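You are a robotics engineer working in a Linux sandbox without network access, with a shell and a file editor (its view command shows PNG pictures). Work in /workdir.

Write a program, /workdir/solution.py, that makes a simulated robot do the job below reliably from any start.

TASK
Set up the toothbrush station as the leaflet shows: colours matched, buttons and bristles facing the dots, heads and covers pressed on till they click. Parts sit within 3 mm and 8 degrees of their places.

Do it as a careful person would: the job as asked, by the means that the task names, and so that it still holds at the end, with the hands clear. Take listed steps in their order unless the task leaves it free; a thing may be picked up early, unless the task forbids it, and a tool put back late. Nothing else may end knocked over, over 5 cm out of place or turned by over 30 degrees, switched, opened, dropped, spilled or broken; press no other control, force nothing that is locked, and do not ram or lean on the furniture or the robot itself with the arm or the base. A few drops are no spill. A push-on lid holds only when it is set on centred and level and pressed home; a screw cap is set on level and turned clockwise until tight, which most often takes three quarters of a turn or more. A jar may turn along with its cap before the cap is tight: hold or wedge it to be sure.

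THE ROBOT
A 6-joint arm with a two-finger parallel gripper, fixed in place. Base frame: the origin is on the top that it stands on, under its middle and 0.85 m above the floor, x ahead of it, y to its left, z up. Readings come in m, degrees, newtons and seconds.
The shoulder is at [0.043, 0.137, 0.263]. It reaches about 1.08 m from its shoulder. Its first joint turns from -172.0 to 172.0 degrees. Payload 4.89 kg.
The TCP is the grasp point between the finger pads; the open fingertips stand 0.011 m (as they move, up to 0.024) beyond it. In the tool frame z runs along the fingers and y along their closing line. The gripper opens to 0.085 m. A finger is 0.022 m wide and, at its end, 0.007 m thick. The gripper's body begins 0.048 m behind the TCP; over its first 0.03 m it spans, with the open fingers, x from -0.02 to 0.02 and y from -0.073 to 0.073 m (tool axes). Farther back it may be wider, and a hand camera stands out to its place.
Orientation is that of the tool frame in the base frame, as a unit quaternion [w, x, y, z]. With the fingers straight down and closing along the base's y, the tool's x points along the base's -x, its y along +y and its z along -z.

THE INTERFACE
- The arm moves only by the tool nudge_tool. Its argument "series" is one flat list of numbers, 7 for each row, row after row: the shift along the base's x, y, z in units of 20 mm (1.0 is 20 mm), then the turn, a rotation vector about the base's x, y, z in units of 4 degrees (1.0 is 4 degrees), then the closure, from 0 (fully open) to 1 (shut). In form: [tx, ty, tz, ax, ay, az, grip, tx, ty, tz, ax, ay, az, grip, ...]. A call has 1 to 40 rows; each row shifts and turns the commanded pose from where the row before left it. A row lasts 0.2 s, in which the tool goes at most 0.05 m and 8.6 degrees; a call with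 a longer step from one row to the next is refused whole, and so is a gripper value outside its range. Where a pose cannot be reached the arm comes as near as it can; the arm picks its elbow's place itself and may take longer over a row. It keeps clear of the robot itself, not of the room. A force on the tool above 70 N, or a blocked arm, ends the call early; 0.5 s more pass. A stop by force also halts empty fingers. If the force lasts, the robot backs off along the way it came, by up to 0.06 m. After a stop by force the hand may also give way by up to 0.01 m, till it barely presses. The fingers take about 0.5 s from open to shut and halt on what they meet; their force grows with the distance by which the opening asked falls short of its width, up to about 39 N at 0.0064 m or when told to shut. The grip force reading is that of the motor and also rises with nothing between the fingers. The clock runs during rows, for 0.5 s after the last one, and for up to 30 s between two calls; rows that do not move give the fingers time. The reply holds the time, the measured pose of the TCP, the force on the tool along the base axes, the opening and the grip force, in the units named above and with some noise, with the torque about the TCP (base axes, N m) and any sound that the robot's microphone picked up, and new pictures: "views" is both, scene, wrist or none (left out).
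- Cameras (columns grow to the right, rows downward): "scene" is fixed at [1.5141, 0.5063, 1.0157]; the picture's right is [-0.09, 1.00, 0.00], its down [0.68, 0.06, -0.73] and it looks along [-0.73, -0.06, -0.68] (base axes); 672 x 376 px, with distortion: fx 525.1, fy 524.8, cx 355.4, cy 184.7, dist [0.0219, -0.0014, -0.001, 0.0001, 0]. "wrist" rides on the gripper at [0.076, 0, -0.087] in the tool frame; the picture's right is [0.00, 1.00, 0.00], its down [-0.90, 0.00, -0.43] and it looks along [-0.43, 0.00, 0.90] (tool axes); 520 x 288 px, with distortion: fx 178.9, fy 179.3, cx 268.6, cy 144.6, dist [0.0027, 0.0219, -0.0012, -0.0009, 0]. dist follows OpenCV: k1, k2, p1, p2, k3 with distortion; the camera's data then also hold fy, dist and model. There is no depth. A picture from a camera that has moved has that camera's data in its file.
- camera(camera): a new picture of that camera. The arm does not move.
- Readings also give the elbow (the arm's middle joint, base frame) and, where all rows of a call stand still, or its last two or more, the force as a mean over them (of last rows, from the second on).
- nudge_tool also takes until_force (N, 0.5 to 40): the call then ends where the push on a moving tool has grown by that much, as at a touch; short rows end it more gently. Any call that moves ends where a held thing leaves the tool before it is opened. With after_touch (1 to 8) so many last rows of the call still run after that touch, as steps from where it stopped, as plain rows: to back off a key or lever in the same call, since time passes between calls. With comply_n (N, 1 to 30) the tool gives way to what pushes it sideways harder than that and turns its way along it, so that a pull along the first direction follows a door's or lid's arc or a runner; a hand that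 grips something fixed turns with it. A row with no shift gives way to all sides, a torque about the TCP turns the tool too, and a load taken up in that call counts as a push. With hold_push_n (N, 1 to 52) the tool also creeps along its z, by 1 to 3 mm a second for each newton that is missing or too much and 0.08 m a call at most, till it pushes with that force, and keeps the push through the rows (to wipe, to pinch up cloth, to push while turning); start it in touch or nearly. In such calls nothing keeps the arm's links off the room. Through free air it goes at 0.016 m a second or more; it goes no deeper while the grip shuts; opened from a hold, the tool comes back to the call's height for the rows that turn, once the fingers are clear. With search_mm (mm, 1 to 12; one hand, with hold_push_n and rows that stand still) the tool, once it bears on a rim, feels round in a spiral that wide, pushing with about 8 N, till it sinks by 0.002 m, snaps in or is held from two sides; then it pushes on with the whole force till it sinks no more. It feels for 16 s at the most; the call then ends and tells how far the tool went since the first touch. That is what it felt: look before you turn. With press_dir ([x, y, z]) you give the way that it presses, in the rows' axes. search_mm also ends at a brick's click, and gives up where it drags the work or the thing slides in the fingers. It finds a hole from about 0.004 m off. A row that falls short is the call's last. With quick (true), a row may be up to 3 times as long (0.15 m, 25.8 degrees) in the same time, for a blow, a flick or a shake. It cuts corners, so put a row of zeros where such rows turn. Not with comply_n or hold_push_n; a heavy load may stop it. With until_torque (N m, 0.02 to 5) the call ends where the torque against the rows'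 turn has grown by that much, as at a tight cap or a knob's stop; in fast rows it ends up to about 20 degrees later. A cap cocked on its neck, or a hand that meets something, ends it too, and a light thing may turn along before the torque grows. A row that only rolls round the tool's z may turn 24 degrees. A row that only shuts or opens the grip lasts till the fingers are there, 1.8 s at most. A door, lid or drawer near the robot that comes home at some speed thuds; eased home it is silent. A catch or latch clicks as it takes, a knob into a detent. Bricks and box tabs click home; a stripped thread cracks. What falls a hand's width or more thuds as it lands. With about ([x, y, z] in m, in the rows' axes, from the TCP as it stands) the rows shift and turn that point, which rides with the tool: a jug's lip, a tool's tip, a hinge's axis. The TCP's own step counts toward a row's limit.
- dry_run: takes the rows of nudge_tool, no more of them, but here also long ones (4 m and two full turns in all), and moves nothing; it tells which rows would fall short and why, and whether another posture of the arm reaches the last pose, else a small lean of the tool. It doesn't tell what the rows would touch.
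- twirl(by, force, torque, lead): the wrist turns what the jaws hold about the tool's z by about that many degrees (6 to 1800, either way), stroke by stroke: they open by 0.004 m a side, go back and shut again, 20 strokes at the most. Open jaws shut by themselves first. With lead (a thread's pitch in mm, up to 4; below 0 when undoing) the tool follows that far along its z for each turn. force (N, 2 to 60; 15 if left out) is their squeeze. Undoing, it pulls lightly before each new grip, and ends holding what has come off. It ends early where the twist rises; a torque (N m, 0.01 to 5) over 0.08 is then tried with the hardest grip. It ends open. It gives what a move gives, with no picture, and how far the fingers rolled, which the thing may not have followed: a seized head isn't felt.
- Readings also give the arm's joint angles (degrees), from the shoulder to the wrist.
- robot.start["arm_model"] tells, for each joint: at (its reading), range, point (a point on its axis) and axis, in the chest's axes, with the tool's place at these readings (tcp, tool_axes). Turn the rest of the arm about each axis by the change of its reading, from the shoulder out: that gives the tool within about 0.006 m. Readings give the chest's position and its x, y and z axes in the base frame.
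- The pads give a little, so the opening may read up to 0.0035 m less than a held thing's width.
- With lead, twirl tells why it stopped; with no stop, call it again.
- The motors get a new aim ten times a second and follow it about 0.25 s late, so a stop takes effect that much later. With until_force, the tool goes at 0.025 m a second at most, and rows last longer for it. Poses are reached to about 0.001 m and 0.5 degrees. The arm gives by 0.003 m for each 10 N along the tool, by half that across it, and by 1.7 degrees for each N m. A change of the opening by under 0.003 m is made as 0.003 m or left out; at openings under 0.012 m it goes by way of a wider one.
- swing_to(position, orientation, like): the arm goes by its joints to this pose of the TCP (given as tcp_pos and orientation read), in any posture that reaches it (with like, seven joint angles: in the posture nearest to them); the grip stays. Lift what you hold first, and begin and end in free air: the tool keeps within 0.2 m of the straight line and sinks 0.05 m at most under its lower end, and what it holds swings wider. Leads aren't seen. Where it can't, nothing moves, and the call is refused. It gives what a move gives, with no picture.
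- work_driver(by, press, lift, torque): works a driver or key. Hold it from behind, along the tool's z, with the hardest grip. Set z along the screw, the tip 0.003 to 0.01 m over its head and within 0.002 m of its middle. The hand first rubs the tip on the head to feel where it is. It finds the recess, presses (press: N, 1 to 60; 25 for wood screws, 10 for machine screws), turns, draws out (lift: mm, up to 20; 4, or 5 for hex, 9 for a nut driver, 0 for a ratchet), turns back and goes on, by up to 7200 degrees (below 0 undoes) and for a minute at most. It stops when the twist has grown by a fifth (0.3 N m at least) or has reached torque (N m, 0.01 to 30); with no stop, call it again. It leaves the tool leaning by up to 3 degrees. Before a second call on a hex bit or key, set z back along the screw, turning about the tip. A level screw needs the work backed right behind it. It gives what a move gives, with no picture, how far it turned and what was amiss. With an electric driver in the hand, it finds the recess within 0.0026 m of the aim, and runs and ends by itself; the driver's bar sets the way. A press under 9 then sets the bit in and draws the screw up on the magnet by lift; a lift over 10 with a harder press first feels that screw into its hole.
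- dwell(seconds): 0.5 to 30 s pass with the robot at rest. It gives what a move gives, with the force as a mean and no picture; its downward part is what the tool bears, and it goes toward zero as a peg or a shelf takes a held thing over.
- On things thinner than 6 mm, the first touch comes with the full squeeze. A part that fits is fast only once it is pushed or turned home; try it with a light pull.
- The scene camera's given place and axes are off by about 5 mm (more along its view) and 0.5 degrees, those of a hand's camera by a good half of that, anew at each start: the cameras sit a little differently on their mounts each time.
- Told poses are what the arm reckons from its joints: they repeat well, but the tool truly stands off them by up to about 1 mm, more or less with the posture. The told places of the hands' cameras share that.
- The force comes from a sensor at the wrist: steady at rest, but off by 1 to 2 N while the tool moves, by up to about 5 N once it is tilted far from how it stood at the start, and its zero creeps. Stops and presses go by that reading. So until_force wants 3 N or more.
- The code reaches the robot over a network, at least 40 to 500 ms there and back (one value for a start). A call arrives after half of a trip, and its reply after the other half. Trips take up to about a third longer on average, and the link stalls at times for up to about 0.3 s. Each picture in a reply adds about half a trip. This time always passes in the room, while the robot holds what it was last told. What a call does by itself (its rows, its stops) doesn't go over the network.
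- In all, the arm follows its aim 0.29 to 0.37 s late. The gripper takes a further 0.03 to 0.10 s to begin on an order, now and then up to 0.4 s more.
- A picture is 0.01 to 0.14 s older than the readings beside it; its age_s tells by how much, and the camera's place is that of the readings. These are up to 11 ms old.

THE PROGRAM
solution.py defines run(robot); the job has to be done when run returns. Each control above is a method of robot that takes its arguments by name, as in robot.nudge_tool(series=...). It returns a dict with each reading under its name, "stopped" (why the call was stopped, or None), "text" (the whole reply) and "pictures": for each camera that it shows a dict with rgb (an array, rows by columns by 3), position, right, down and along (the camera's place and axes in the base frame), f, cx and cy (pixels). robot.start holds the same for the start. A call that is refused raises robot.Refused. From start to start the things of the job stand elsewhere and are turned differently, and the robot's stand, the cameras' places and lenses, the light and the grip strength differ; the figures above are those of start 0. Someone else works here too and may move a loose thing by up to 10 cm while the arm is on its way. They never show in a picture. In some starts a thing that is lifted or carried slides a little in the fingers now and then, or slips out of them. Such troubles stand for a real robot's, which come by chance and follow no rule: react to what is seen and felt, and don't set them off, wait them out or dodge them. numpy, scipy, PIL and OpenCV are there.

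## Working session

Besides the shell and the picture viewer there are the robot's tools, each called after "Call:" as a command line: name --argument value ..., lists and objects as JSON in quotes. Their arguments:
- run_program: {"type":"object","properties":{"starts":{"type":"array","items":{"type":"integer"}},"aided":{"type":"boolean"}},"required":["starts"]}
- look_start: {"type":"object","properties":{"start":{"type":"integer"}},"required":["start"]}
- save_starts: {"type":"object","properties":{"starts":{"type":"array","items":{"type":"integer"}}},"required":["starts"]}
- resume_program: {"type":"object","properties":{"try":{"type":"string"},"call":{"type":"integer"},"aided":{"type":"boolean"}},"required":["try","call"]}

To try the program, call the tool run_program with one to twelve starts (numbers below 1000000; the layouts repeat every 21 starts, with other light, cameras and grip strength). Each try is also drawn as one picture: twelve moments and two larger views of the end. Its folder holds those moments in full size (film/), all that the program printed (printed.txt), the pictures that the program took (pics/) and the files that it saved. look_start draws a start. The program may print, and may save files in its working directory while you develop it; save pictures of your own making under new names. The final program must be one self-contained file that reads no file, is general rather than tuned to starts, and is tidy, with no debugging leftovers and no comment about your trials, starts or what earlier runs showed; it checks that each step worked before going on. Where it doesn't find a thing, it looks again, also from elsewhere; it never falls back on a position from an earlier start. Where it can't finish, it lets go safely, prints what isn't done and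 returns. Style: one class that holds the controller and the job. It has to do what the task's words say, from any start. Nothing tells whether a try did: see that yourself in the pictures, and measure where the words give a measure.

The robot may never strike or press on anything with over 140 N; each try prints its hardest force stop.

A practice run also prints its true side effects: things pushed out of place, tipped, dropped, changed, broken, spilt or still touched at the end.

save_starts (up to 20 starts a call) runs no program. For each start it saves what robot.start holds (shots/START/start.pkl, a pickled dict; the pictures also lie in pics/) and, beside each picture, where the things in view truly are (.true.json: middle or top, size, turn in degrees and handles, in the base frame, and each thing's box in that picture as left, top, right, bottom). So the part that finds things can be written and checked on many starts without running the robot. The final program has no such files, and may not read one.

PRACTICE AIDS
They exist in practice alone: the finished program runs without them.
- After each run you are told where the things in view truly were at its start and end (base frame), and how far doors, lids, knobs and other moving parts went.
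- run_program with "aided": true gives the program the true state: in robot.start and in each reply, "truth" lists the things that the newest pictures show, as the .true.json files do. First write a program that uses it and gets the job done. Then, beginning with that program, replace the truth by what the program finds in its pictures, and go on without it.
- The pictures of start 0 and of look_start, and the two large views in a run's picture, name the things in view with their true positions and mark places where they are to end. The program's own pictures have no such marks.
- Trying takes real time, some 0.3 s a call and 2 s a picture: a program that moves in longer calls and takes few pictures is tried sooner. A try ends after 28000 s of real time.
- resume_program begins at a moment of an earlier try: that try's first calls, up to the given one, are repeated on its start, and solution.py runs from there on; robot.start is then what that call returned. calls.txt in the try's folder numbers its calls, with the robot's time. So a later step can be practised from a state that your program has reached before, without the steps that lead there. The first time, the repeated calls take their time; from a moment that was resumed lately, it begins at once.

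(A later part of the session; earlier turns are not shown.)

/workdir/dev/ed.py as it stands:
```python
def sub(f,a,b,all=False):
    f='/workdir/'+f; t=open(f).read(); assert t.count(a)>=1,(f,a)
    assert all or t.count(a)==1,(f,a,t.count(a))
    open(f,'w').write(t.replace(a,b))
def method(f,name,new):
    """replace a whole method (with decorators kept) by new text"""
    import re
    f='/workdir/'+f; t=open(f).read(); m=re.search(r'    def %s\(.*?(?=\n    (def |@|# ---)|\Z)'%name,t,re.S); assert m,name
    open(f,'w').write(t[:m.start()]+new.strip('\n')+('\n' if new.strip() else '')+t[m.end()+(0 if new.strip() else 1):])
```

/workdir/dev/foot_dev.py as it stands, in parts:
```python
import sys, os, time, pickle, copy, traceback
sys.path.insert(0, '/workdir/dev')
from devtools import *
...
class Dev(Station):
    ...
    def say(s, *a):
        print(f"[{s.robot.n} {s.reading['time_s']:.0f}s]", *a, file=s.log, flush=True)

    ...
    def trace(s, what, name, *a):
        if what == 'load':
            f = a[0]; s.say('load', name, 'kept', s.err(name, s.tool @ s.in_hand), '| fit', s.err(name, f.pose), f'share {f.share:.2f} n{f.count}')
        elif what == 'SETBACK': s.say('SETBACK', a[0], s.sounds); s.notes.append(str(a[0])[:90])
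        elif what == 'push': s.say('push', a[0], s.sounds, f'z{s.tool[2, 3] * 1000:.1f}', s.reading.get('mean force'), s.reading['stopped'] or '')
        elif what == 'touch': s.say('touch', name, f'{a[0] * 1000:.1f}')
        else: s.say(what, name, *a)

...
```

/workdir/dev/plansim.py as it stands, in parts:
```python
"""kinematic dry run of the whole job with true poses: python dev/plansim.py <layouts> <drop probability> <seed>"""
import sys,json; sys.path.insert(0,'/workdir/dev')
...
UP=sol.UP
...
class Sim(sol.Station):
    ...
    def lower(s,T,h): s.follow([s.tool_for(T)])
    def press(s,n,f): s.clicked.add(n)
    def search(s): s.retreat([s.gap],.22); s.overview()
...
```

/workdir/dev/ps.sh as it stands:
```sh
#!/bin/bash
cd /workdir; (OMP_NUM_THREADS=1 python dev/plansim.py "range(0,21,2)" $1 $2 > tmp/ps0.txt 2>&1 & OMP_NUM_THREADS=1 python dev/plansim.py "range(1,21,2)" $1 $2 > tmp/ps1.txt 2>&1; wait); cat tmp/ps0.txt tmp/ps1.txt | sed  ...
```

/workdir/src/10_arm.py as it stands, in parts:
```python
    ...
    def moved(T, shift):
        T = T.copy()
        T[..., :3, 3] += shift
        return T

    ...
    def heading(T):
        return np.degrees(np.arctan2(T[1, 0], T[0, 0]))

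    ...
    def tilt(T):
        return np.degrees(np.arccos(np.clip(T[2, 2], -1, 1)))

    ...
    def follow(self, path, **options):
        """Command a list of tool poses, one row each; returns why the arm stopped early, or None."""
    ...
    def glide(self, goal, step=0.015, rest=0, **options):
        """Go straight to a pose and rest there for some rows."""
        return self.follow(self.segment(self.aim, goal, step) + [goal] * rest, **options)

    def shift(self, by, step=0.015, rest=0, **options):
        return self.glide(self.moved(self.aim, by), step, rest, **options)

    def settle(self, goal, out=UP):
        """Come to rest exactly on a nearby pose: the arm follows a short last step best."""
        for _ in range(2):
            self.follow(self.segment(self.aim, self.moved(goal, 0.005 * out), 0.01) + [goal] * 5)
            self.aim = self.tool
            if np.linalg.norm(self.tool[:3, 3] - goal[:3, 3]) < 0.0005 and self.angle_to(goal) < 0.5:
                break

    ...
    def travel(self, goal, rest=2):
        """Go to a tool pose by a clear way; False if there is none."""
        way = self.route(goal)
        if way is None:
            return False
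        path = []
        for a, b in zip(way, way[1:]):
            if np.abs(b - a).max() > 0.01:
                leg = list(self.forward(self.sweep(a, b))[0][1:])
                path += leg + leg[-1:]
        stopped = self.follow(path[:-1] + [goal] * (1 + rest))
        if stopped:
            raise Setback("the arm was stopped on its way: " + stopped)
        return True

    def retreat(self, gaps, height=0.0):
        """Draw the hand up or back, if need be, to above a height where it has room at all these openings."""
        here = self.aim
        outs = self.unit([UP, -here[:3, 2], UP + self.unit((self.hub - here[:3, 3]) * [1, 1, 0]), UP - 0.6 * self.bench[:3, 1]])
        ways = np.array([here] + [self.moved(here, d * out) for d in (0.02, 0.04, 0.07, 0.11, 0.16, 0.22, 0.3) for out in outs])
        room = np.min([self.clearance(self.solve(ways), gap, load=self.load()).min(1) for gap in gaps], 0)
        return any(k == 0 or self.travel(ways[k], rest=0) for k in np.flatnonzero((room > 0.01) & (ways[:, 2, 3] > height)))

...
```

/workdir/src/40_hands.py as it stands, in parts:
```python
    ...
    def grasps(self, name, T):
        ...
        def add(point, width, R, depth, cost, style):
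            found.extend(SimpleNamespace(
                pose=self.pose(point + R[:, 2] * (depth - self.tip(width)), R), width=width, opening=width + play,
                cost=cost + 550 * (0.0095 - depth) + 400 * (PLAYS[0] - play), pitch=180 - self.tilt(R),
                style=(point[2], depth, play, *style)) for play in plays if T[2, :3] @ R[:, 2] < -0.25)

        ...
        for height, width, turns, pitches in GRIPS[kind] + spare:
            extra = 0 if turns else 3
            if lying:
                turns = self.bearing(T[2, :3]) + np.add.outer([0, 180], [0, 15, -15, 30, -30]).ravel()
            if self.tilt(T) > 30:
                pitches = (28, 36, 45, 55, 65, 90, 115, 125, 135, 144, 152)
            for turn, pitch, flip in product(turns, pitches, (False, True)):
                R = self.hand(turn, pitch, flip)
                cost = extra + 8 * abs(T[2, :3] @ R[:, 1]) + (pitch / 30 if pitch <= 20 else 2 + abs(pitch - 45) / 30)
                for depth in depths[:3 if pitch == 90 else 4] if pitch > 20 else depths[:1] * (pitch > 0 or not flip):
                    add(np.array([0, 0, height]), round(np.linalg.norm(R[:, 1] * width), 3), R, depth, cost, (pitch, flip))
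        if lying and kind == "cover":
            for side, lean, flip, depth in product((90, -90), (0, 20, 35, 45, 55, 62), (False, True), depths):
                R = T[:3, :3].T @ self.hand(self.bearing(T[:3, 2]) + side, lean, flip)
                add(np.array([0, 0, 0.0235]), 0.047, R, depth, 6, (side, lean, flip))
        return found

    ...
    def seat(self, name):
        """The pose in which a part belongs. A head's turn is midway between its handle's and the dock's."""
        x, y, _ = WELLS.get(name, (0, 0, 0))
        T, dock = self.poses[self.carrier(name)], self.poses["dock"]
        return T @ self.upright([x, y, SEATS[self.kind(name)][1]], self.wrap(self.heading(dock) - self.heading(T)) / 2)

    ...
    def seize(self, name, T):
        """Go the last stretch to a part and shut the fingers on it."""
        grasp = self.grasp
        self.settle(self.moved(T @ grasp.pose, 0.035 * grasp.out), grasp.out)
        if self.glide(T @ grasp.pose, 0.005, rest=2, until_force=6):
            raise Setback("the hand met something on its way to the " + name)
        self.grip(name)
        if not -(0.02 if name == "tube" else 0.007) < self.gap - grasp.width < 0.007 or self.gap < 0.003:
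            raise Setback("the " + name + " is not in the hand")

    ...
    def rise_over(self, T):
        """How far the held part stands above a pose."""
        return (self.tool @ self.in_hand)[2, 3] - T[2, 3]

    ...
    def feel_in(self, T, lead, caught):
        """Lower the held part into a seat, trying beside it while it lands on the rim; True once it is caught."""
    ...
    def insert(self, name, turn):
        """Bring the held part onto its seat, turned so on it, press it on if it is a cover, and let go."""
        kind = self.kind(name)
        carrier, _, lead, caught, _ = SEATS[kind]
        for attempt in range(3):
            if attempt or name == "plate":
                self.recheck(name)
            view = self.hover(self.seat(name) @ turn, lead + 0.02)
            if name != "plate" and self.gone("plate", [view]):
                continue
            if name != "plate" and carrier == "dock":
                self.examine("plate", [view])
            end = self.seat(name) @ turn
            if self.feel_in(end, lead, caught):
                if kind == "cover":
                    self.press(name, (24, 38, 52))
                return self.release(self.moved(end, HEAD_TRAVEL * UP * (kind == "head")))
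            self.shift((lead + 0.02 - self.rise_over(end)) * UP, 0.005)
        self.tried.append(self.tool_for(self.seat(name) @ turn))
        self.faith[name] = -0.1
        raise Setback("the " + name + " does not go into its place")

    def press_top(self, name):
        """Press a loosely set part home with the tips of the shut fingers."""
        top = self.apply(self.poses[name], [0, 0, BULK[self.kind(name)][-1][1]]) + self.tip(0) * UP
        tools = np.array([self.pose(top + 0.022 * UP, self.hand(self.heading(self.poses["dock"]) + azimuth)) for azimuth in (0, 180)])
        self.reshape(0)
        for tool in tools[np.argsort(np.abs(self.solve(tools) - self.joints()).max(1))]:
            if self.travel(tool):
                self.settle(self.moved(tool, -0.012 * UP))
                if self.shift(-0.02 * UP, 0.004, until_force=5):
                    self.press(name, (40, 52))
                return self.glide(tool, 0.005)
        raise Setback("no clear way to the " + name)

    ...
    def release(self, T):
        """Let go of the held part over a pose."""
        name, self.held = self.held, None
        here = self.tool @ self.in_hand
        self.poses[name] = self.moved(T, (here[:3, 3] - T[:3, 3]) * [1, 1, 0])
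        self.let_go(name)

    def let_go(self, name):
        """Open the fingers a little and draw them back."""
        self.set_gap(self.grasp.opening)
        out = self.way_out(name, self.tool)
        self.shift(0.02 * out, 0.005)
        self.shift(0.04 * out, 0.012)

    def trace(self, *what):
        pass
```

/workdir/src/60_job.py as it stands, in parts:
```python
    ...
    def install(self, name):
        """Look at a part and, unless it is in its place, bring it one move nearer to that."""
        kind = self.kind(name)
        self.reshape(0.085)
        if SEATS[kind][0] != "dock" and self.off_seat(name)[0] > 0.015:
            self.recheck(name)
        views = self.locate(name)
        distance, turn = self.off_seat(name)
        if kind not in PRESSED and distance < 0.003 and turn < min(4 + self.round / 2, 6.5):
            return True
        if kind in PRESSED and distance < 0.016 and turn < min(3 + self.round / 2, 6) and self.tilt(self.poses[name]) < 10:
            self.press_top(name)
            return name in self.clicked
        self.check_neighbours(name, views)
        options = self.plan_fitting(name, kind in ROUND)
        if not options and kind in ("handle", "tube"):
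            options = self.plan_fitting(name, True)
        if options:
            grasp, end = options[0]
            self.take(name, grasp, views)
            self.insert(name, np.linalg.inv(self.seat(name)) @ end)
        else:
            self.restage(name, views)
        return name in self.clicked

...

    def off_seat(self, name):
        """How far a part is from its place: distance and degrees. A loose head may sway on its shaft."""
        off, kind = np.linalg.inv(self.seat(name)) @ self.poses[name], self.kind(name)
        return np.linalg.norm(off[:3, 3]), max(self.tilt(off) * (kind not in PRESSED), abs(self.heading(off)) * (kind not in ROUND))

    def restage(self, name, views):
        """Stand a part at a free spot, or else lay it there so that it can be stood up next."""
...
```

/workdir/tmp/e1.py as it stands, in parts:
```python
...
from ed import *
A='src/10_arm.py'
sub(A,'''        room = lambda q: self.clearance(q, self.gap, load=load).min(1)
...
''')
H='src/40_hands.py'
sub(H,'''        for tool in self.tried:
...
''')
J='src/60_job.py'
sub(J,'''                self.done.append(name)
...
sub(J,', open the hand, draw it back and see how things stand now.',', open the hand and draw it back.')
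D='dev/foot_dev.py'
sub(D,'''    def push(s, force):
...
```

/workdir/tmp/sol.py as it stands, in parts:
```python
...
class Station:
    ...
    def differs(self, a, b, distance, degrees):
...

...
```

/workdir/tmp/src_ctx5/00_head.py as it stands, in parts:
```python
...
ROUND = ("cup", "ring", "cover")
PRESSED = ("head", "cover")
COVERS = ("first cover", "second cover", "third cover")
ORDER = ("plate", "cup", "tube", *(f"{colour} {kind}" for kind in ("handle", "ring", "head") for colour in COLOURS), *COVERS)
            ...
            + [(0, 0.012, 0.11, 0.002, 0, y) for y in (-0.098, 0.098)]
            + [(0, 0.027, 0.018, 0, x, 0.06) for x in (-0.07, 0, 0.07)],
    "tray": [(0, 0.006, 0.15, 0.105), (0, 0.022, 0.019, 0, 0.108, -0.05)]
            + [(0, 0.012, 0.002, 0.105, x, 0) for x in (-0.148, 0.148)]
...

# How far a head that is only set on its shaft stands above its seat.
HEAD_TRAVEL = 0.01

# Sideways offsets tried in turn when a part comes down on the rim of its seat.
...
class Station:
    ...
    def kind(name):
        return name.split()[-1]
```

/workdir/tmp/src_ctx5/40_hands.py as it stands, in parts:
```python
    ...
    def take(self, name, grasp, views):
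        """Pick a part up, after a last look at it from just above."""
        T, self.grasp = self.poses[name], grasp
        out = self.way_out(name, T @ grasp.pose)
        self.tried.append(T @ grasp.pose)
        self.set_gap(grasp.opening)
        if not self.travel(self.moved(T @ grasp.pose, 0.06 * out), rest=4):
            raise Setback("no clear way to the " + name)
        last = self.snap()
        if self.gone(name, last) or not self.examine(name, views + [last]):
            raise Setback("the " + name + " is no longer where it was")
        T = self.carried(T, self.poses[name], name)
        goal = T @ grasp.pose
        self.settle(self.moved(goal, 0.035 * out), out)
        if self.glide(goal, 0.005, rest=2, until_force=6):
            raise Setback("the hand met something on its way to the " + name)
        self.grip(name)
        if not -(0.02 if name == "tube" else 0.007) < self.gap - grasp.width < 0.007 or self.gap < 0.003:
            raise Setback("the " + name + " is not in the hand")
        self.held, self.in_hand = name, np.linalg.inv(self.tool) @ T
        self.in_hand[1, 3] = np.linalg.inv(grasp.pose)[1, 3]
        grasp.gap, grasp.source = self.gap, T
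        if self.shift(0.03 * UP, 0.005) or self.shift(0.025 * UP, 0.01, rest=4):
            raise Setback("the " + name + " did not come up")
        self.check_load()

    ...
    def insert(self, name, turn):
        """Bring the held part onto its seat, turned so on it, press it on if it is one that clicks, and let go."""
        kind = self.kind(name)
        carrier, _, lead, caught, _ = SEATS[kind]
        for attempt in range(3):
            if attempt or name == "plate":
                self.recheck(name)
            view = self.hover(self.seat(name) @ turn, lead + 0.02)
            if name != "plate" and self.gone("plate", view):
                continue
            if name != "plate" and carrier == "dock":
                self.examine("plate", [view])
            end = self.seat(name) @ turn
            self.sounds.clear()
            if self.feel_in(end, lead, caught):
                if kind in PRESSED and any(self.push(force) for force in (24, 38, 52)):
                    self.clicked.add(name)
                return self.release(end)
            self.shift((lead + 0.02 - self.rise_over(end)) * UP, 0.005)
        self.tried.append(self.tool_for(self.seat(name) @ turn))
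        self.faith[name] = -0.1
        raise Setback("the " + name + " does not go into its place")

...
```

```bash
cd /workdir; python - <<'E'
import sys; sys.path.insert(0,'/workdir/dev')
from ed import *
H='src/40_hands.py'
method(H,'press_top','')
method(H,'press','''
    def press(self, name):
        """Press the held part straight down until it clicks, then ease off; True if it did click."""
        for force in PRESSED[self.kind(name)]:
            self.follow([self.aim] * 10, hold_push_n=force, press_dir=[0, 0, -1])
            self.trace("push", name, force)
            if any("snap" in sound or "click" in sound for sound in self.sounds):
                self.clicked.add(name)
                break
        self.follow([self.aim] * 10, hold_push_n=2, press_dir=[0, 0, -1])
        self.trace("push", name, 2)
        return name in self.clicked
''')
sub(H,'''            if self.feel_in(end, lead, caught):
                if kind == "cover":
                    self.press(name, (24, 38, 52))
                return self.release(self.moved(end, HEAD_TRAVEL * UP * (kind == "head")))
            self.shift((lead + 0.02 - self.rise_over(end)) * UP, 0.005)
''','''            if self.feel_in(end, lead, caught) and (kind not in PRESSED or self.press(name)):
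                return self.release(end)
            self.draw((lead + 0.02 - self.rise_over(end)) * UP)
''')
sub(H,'press it on if it is a cover,','press it on if it is one that clicks,')
sub(H,'''        self.shift(0.02 * out, 0.005)
        self.shift(0.04 * out, 0.012)
''','''        self.draw(0.02 * out)
        self.shift(0.04 * out, 0.012)
''')
sub(H,'''                cost = extra + 8 * abs(T[2, :3] @ R[:, 1]) + (pitch / 30 if pitch <= 20 else 2 + abs(pitch - 45) / 30)
''','''                cost = extra + 8 * abs(T[2, :3] @ R[:, 1]) + (pitch / 30 if pitch <= 20 else 2 + abs(pitch - 45) / 30)
                if kind == "head" and not lying:
                    cost += 8 * abs(np.sin(np.radians(2 * turn)))  # bristles held on the slant bear on a knuckle
''')
A='src/10_arm.py'
sub(A,'''    def settle(self''','''    def draw(self, by):
        """Move gently off a contact, and take up the aim anew where the hand comes to rest."""
        self.shift(by, 0.005, rest=2)
        self.aim = self.tool

    def settle(self''')
sub(A,'''        stopped = self.follow(path[:-1] + [goal] * (1 + rest))
''','''        stopped = self.follow(path[:-1] + [goal] * (1 + rest))
        if not stopped and np.linalg.norm(self.tool[:3, 3] - goal[:3, 3]) > 0.003:
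            self.trace("ADRIFT", (self.tool - goal)[:3, 3] * 1000)
            self.aim = self.tool
            stopped = self.glide(goal, rest=rest)
''')
sub(A,'self.travel(ways[k], rest=0)','self.travel(ways[k])')
J='src/60_job.py'
sub(J,'''        if kind in PRESSED and distance < 0.016 and turn < min(3 + self.round / 2, 6) and self.tilt(self.poses[name]) < 10:
            self.press_top(name)
            return name in self.clicked
''','')
method(J,'off_seat','''
    def off_seat(self, name):
        """How far a part is from its place: distance and degrees."""
        off = np.linalg.inv(self.seat(name)) @ self.poses[name]
        return np.linalg.norm(off[:3, 3]), max(self.tilt(off), 0 if self.kind(name) in ROUND else abs(self.heading(off)))
''')
sub('src/00_head.py','''PRESSED = ("head", "cover")
''','')
sub('src/00_head.py','''# How far a head that is only set on its shaft stands above its seat.
HEAD_TRAVEL = 0.01
''','''# The parts that click on, with the forces tried in turn.
PRESSED = {"head": (42, 52), "cover": (26, 42, 52)}

# How far a head that is only set on its shaft stands above its seat.
HEAD_TRAVEL = 0.014
''')
sub('dev/plansim.py',"def press(s,n,f): s.clicked.add(n)","def press(s,n): s.clicked.add(n); return True")
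sub('dev/foot_dev.py',"        else: s.say(what, name, *a)","        else: s.say(what, name, *a); s.notes.append(what)")
E
for n in 5 9 18 28; do echo "-- $n"; grep "SETBACK" runs/019_start$n/dev.log | grep -v "met something" | cut -c1-150 | sed 's/the arm was stopped on its way: stopped//; s/; the commanded.*one//'; done; grep -n "^1\(19[4-9]\|22[2-7]\|25[0-3]\) " runs/020_start19/calls.log | cut -c1-170; python tmp/t50.py runs/020_start19 "pink head" "green head"| sed -n '1,40p' | tr '\n' ';'
```

```text
-- 5
[130 278s] SETBACK the second cover is no longer where it was []
[269 602s] SETBACK the green handle did not come up []
-- 9
[404 909s] SETBACK  in row 9: the held thing left the tool ['heard:
-- 18
[480 1213s] SETBACK the green head is no longer where it was ['heard: snap']
[509 1293s] SETBACK  in row 1: the held thing left the tool ['heard
-- 28
[243 542s] SETBACK the pink handle slipped out []
[470 1043s] SETBACK the blue head is no longer where it was []
[579 1320s] SETBACK the pink head is no longer where it was ['heard: snap']
194:1194 1322.8 21  [0.5028, -0.0753, 0.0918] F [1.8, 1.5, -0.2] [1.92, 1.47, -0.23] g 0.0167 0.1  
195:1195 cam
196:1196 1326.0 7  [0.503, -0.0755, 0.0671] F [2.4, 1.9, 0.4] [2.22, 1.67, 0.23] g 0.0167 0.0  
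197:1197 1328.2 6  [0.5019, -0.0761, 0.0674] F [1.9, 1.5, -0.3] [1.92, 1.52, -0.23] g 0.0167 0.0  
198:1198 1330.8 10 {'until_force': 6} [0.5016, -0.0755, 0.0375] F [1.9, 1.3, -0.3]  g 0.0167 0.1 stopped in row 9: the force on the tool changed by as much as was aske 
199:1199 1332.2 2  [0.5016, -0.0755, 0.0374] F [2.1, 1.3, -0.5] [2.16, 1.27, -0.4] g 0.0167 0.0  
222:1222 1404.0 20  [0.5013, -0.0748, 0.0882] F [2.2, 1.2, -0.2] [2.07, 1.32, -0.34] g 0.0241 0.1  
223:1223 cam
224:1224 1407.1 8  [0.5012, -0.075, 0.0628] F [2.5, 1.5, -0.3] [2.29, 1.44, -0.34] g 0.0241 0.0  
225:1225 1409.4 6  [0.5015, -0.0753, 0.0632] F [2.0, 1.5, -0.4] [2.0, 1.56, 0.04] g 0.0241 0.0  
226:1226 1411.7 9 {'until_force': 6} [0.5016, -0.0756, 0.0361] F [2.3, 1.8, -0.3]  g 0.0241 0.0 stopped in row 8: the force on the tool changed by as much as was aske 
227:1227 1413.1 2  [0.5016, -0.0756, 0.0365] F [2.4, 1.4, -0.7] [2.26, 1.42, -0.57] g 0.0241 0.1  
250:1250 1484.5 20  [0.503, -0.0745, 0.0876] F [2.0, 1.4, -0.1] [1.92, 1.29, 0.01] g 0.0241 0.1  
251:1251 cam
252:1252 1487.5 7  [0.5029, -0.0746, 0.0628] F [2.3, 1.3, -0.2] [1.97, 1.07, -0.11] g 0.0241 0.0  
253:1253 1489.7 9 {'until_force': 6} [0.5027, -0.0749, 0.0376] F [1.8, 1.2, -0.2]  g 0.0241 0.1 stopped in row 7: the force on the tool changed by as much as was aske 
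1002 pink head -2 0 [404. -45.  38.];1002 green head -4 0 [474. -47.  38.];1080 pink head -38 3 [399. -45.  38.];1080 green head -4 0 [469. -48.  38.];1089 pink head -36 0 [400. -43.  38.];1089 green head -4 0 [470. -45.  38.];1115 pink head -38 2 [399. -43.  92.];1117 pink head -68 1 [634. -65. 206.];1126 pink head 107 84 [493. -75.  16.];1126 green head -9 0 [470. -45.  38.];1205 pink head 108 84 [495. -75.  15.];1205 green head -8 0 [472. -45.  38.];1233 pink head 108 84 [497. -74.  15.];1260 pink head 108 84 [499. -74.  15.];1260 green head -8 0 [475. -45.  38.];1287 pink head 108 84 [501. -73.  16.];1287 green head -7 0 [477. -45.  38.];1313 pink head 108 84 [501. -74.  71.];1320 pink head 34 91 [546. -94.   7.];1344 pink head -42 91 [546. -95.  61.];1346 pink head -81 90 [797. -83.  46.];1355 pink head -126 91 [797. -82.   7.];1372 pink head -120 90 [797. -83.  62.];1374 pink head -73 0 [794. -83.  73.];1384 pink head -73 0 [794. -83.  32.];1402 pink head -73 2 [794. -82.  87.];1404 pink head -63 2 [633. -66. 206.];1414 pink head -63 9 [638. -67. 180.];1428 pink head -62 0 [633. -66. 166.];1447 green head -7 2 [477. -43.  92.];1449 green head -63 1 [ 662. -120.  206.];1457 green head 54 91 [647. -94.  47.];1484 green head 144 90 [648. -94. 102.];1486 green head -179 90 [648. -94.  88.];1496 green head 56 91 [648. -93.  47.];1551 green head 73 91 [649. -80.  47.];
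```

```bash
cd /workdir; python - <<'E'
import sys; sys.path.insert(0,'/workdir/dev')
from ed import *
sub('src/00_head.py','''            + [(0, 0.027, 0.018, 0, x, 0.06) for x in (-0.07, 0, 0.07)],
''','''            + [(0, top, r, 0, x, y) for x in (-0.07, 0, 0.07)
               for top, r, y in ((0.027, 0.018, 0.06), (0.019, 0.002, 0), (0.017, 0.0055, -0.06))],
''')
H='src/40_hands.py'
sub(H,'''        if self.glide(T @ grasp.pose, 0.005, rest=2, until_force=6):
            raise''','''        goal = T @ grasp.pose
        if self.glide(goal, 0.005, rest=2, until_force=6) and self.differs(self.tool, goal, (grasp.depth + 0.003) / 2, 2):
            raise''')
sub(H,'''        grasp = self.grasp
        self.settle(self.moved(T @ grasp.pose, 0.035 * grasp.out), grasp.out)
        goal = T @ grasp.pose
''','''        grasp, goal = self.grasp, T @ self.grasp.pose
        self.settle(self.moved(goal, 0.035 * grasp.out), grasp.out)
''')
sub(H,'''width=width, opening=width + play,
                cost=''','''width=width, opening=width + play, depth=depth,
                cost=''')
E
dev/ps.sh 0 1 | cut -c1-60 | tr '\n' ';'; ./build.sh dev/foot_dev.py; ls tmp/resume.txt
```

```text
0 OK 16s ov4 !views2 tube;2 OK 28s ov4;4 OK 24s ov4 !views2 tube;6 OK 32s ov4;8 OK 21s ov4 detour5/0s detour4/0s detour3/0s detour5/2s;10 OK 28s ov4;12 OK 28s ov4 detour4/0s detour4/0s;14 OK 28s ov4 detour4/0s detour4/1s detour6/0s detour4/0s;16 OK 13s ov4 !views2 tube;18 OK 18s ov4;20 OK 13s ov4 detour3/0s;1 OK 17s ov4 detour4/0s detour3/0s detour6/0s;3 OK 47s ov4 detour4/0s;5 OK 30s ov4 !views2 tube detour3/0s detour4/0s detour4/0s d;7 OK 22s ov4 detour3/0s detour3/0s;9 OK 16s ov4 !views2 tube;11 OK 44s ov4 !views2 tube detour4/0s;13 OK 31s ov4;15 OK 19s ov4;17 OK 26s ov4 detour5/0s;19 OK 13s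 ov4 detour4/0s detour3/0s;1807 solution.py
ls: cannot access 'tmp/resume.txt': No such file or directory
```

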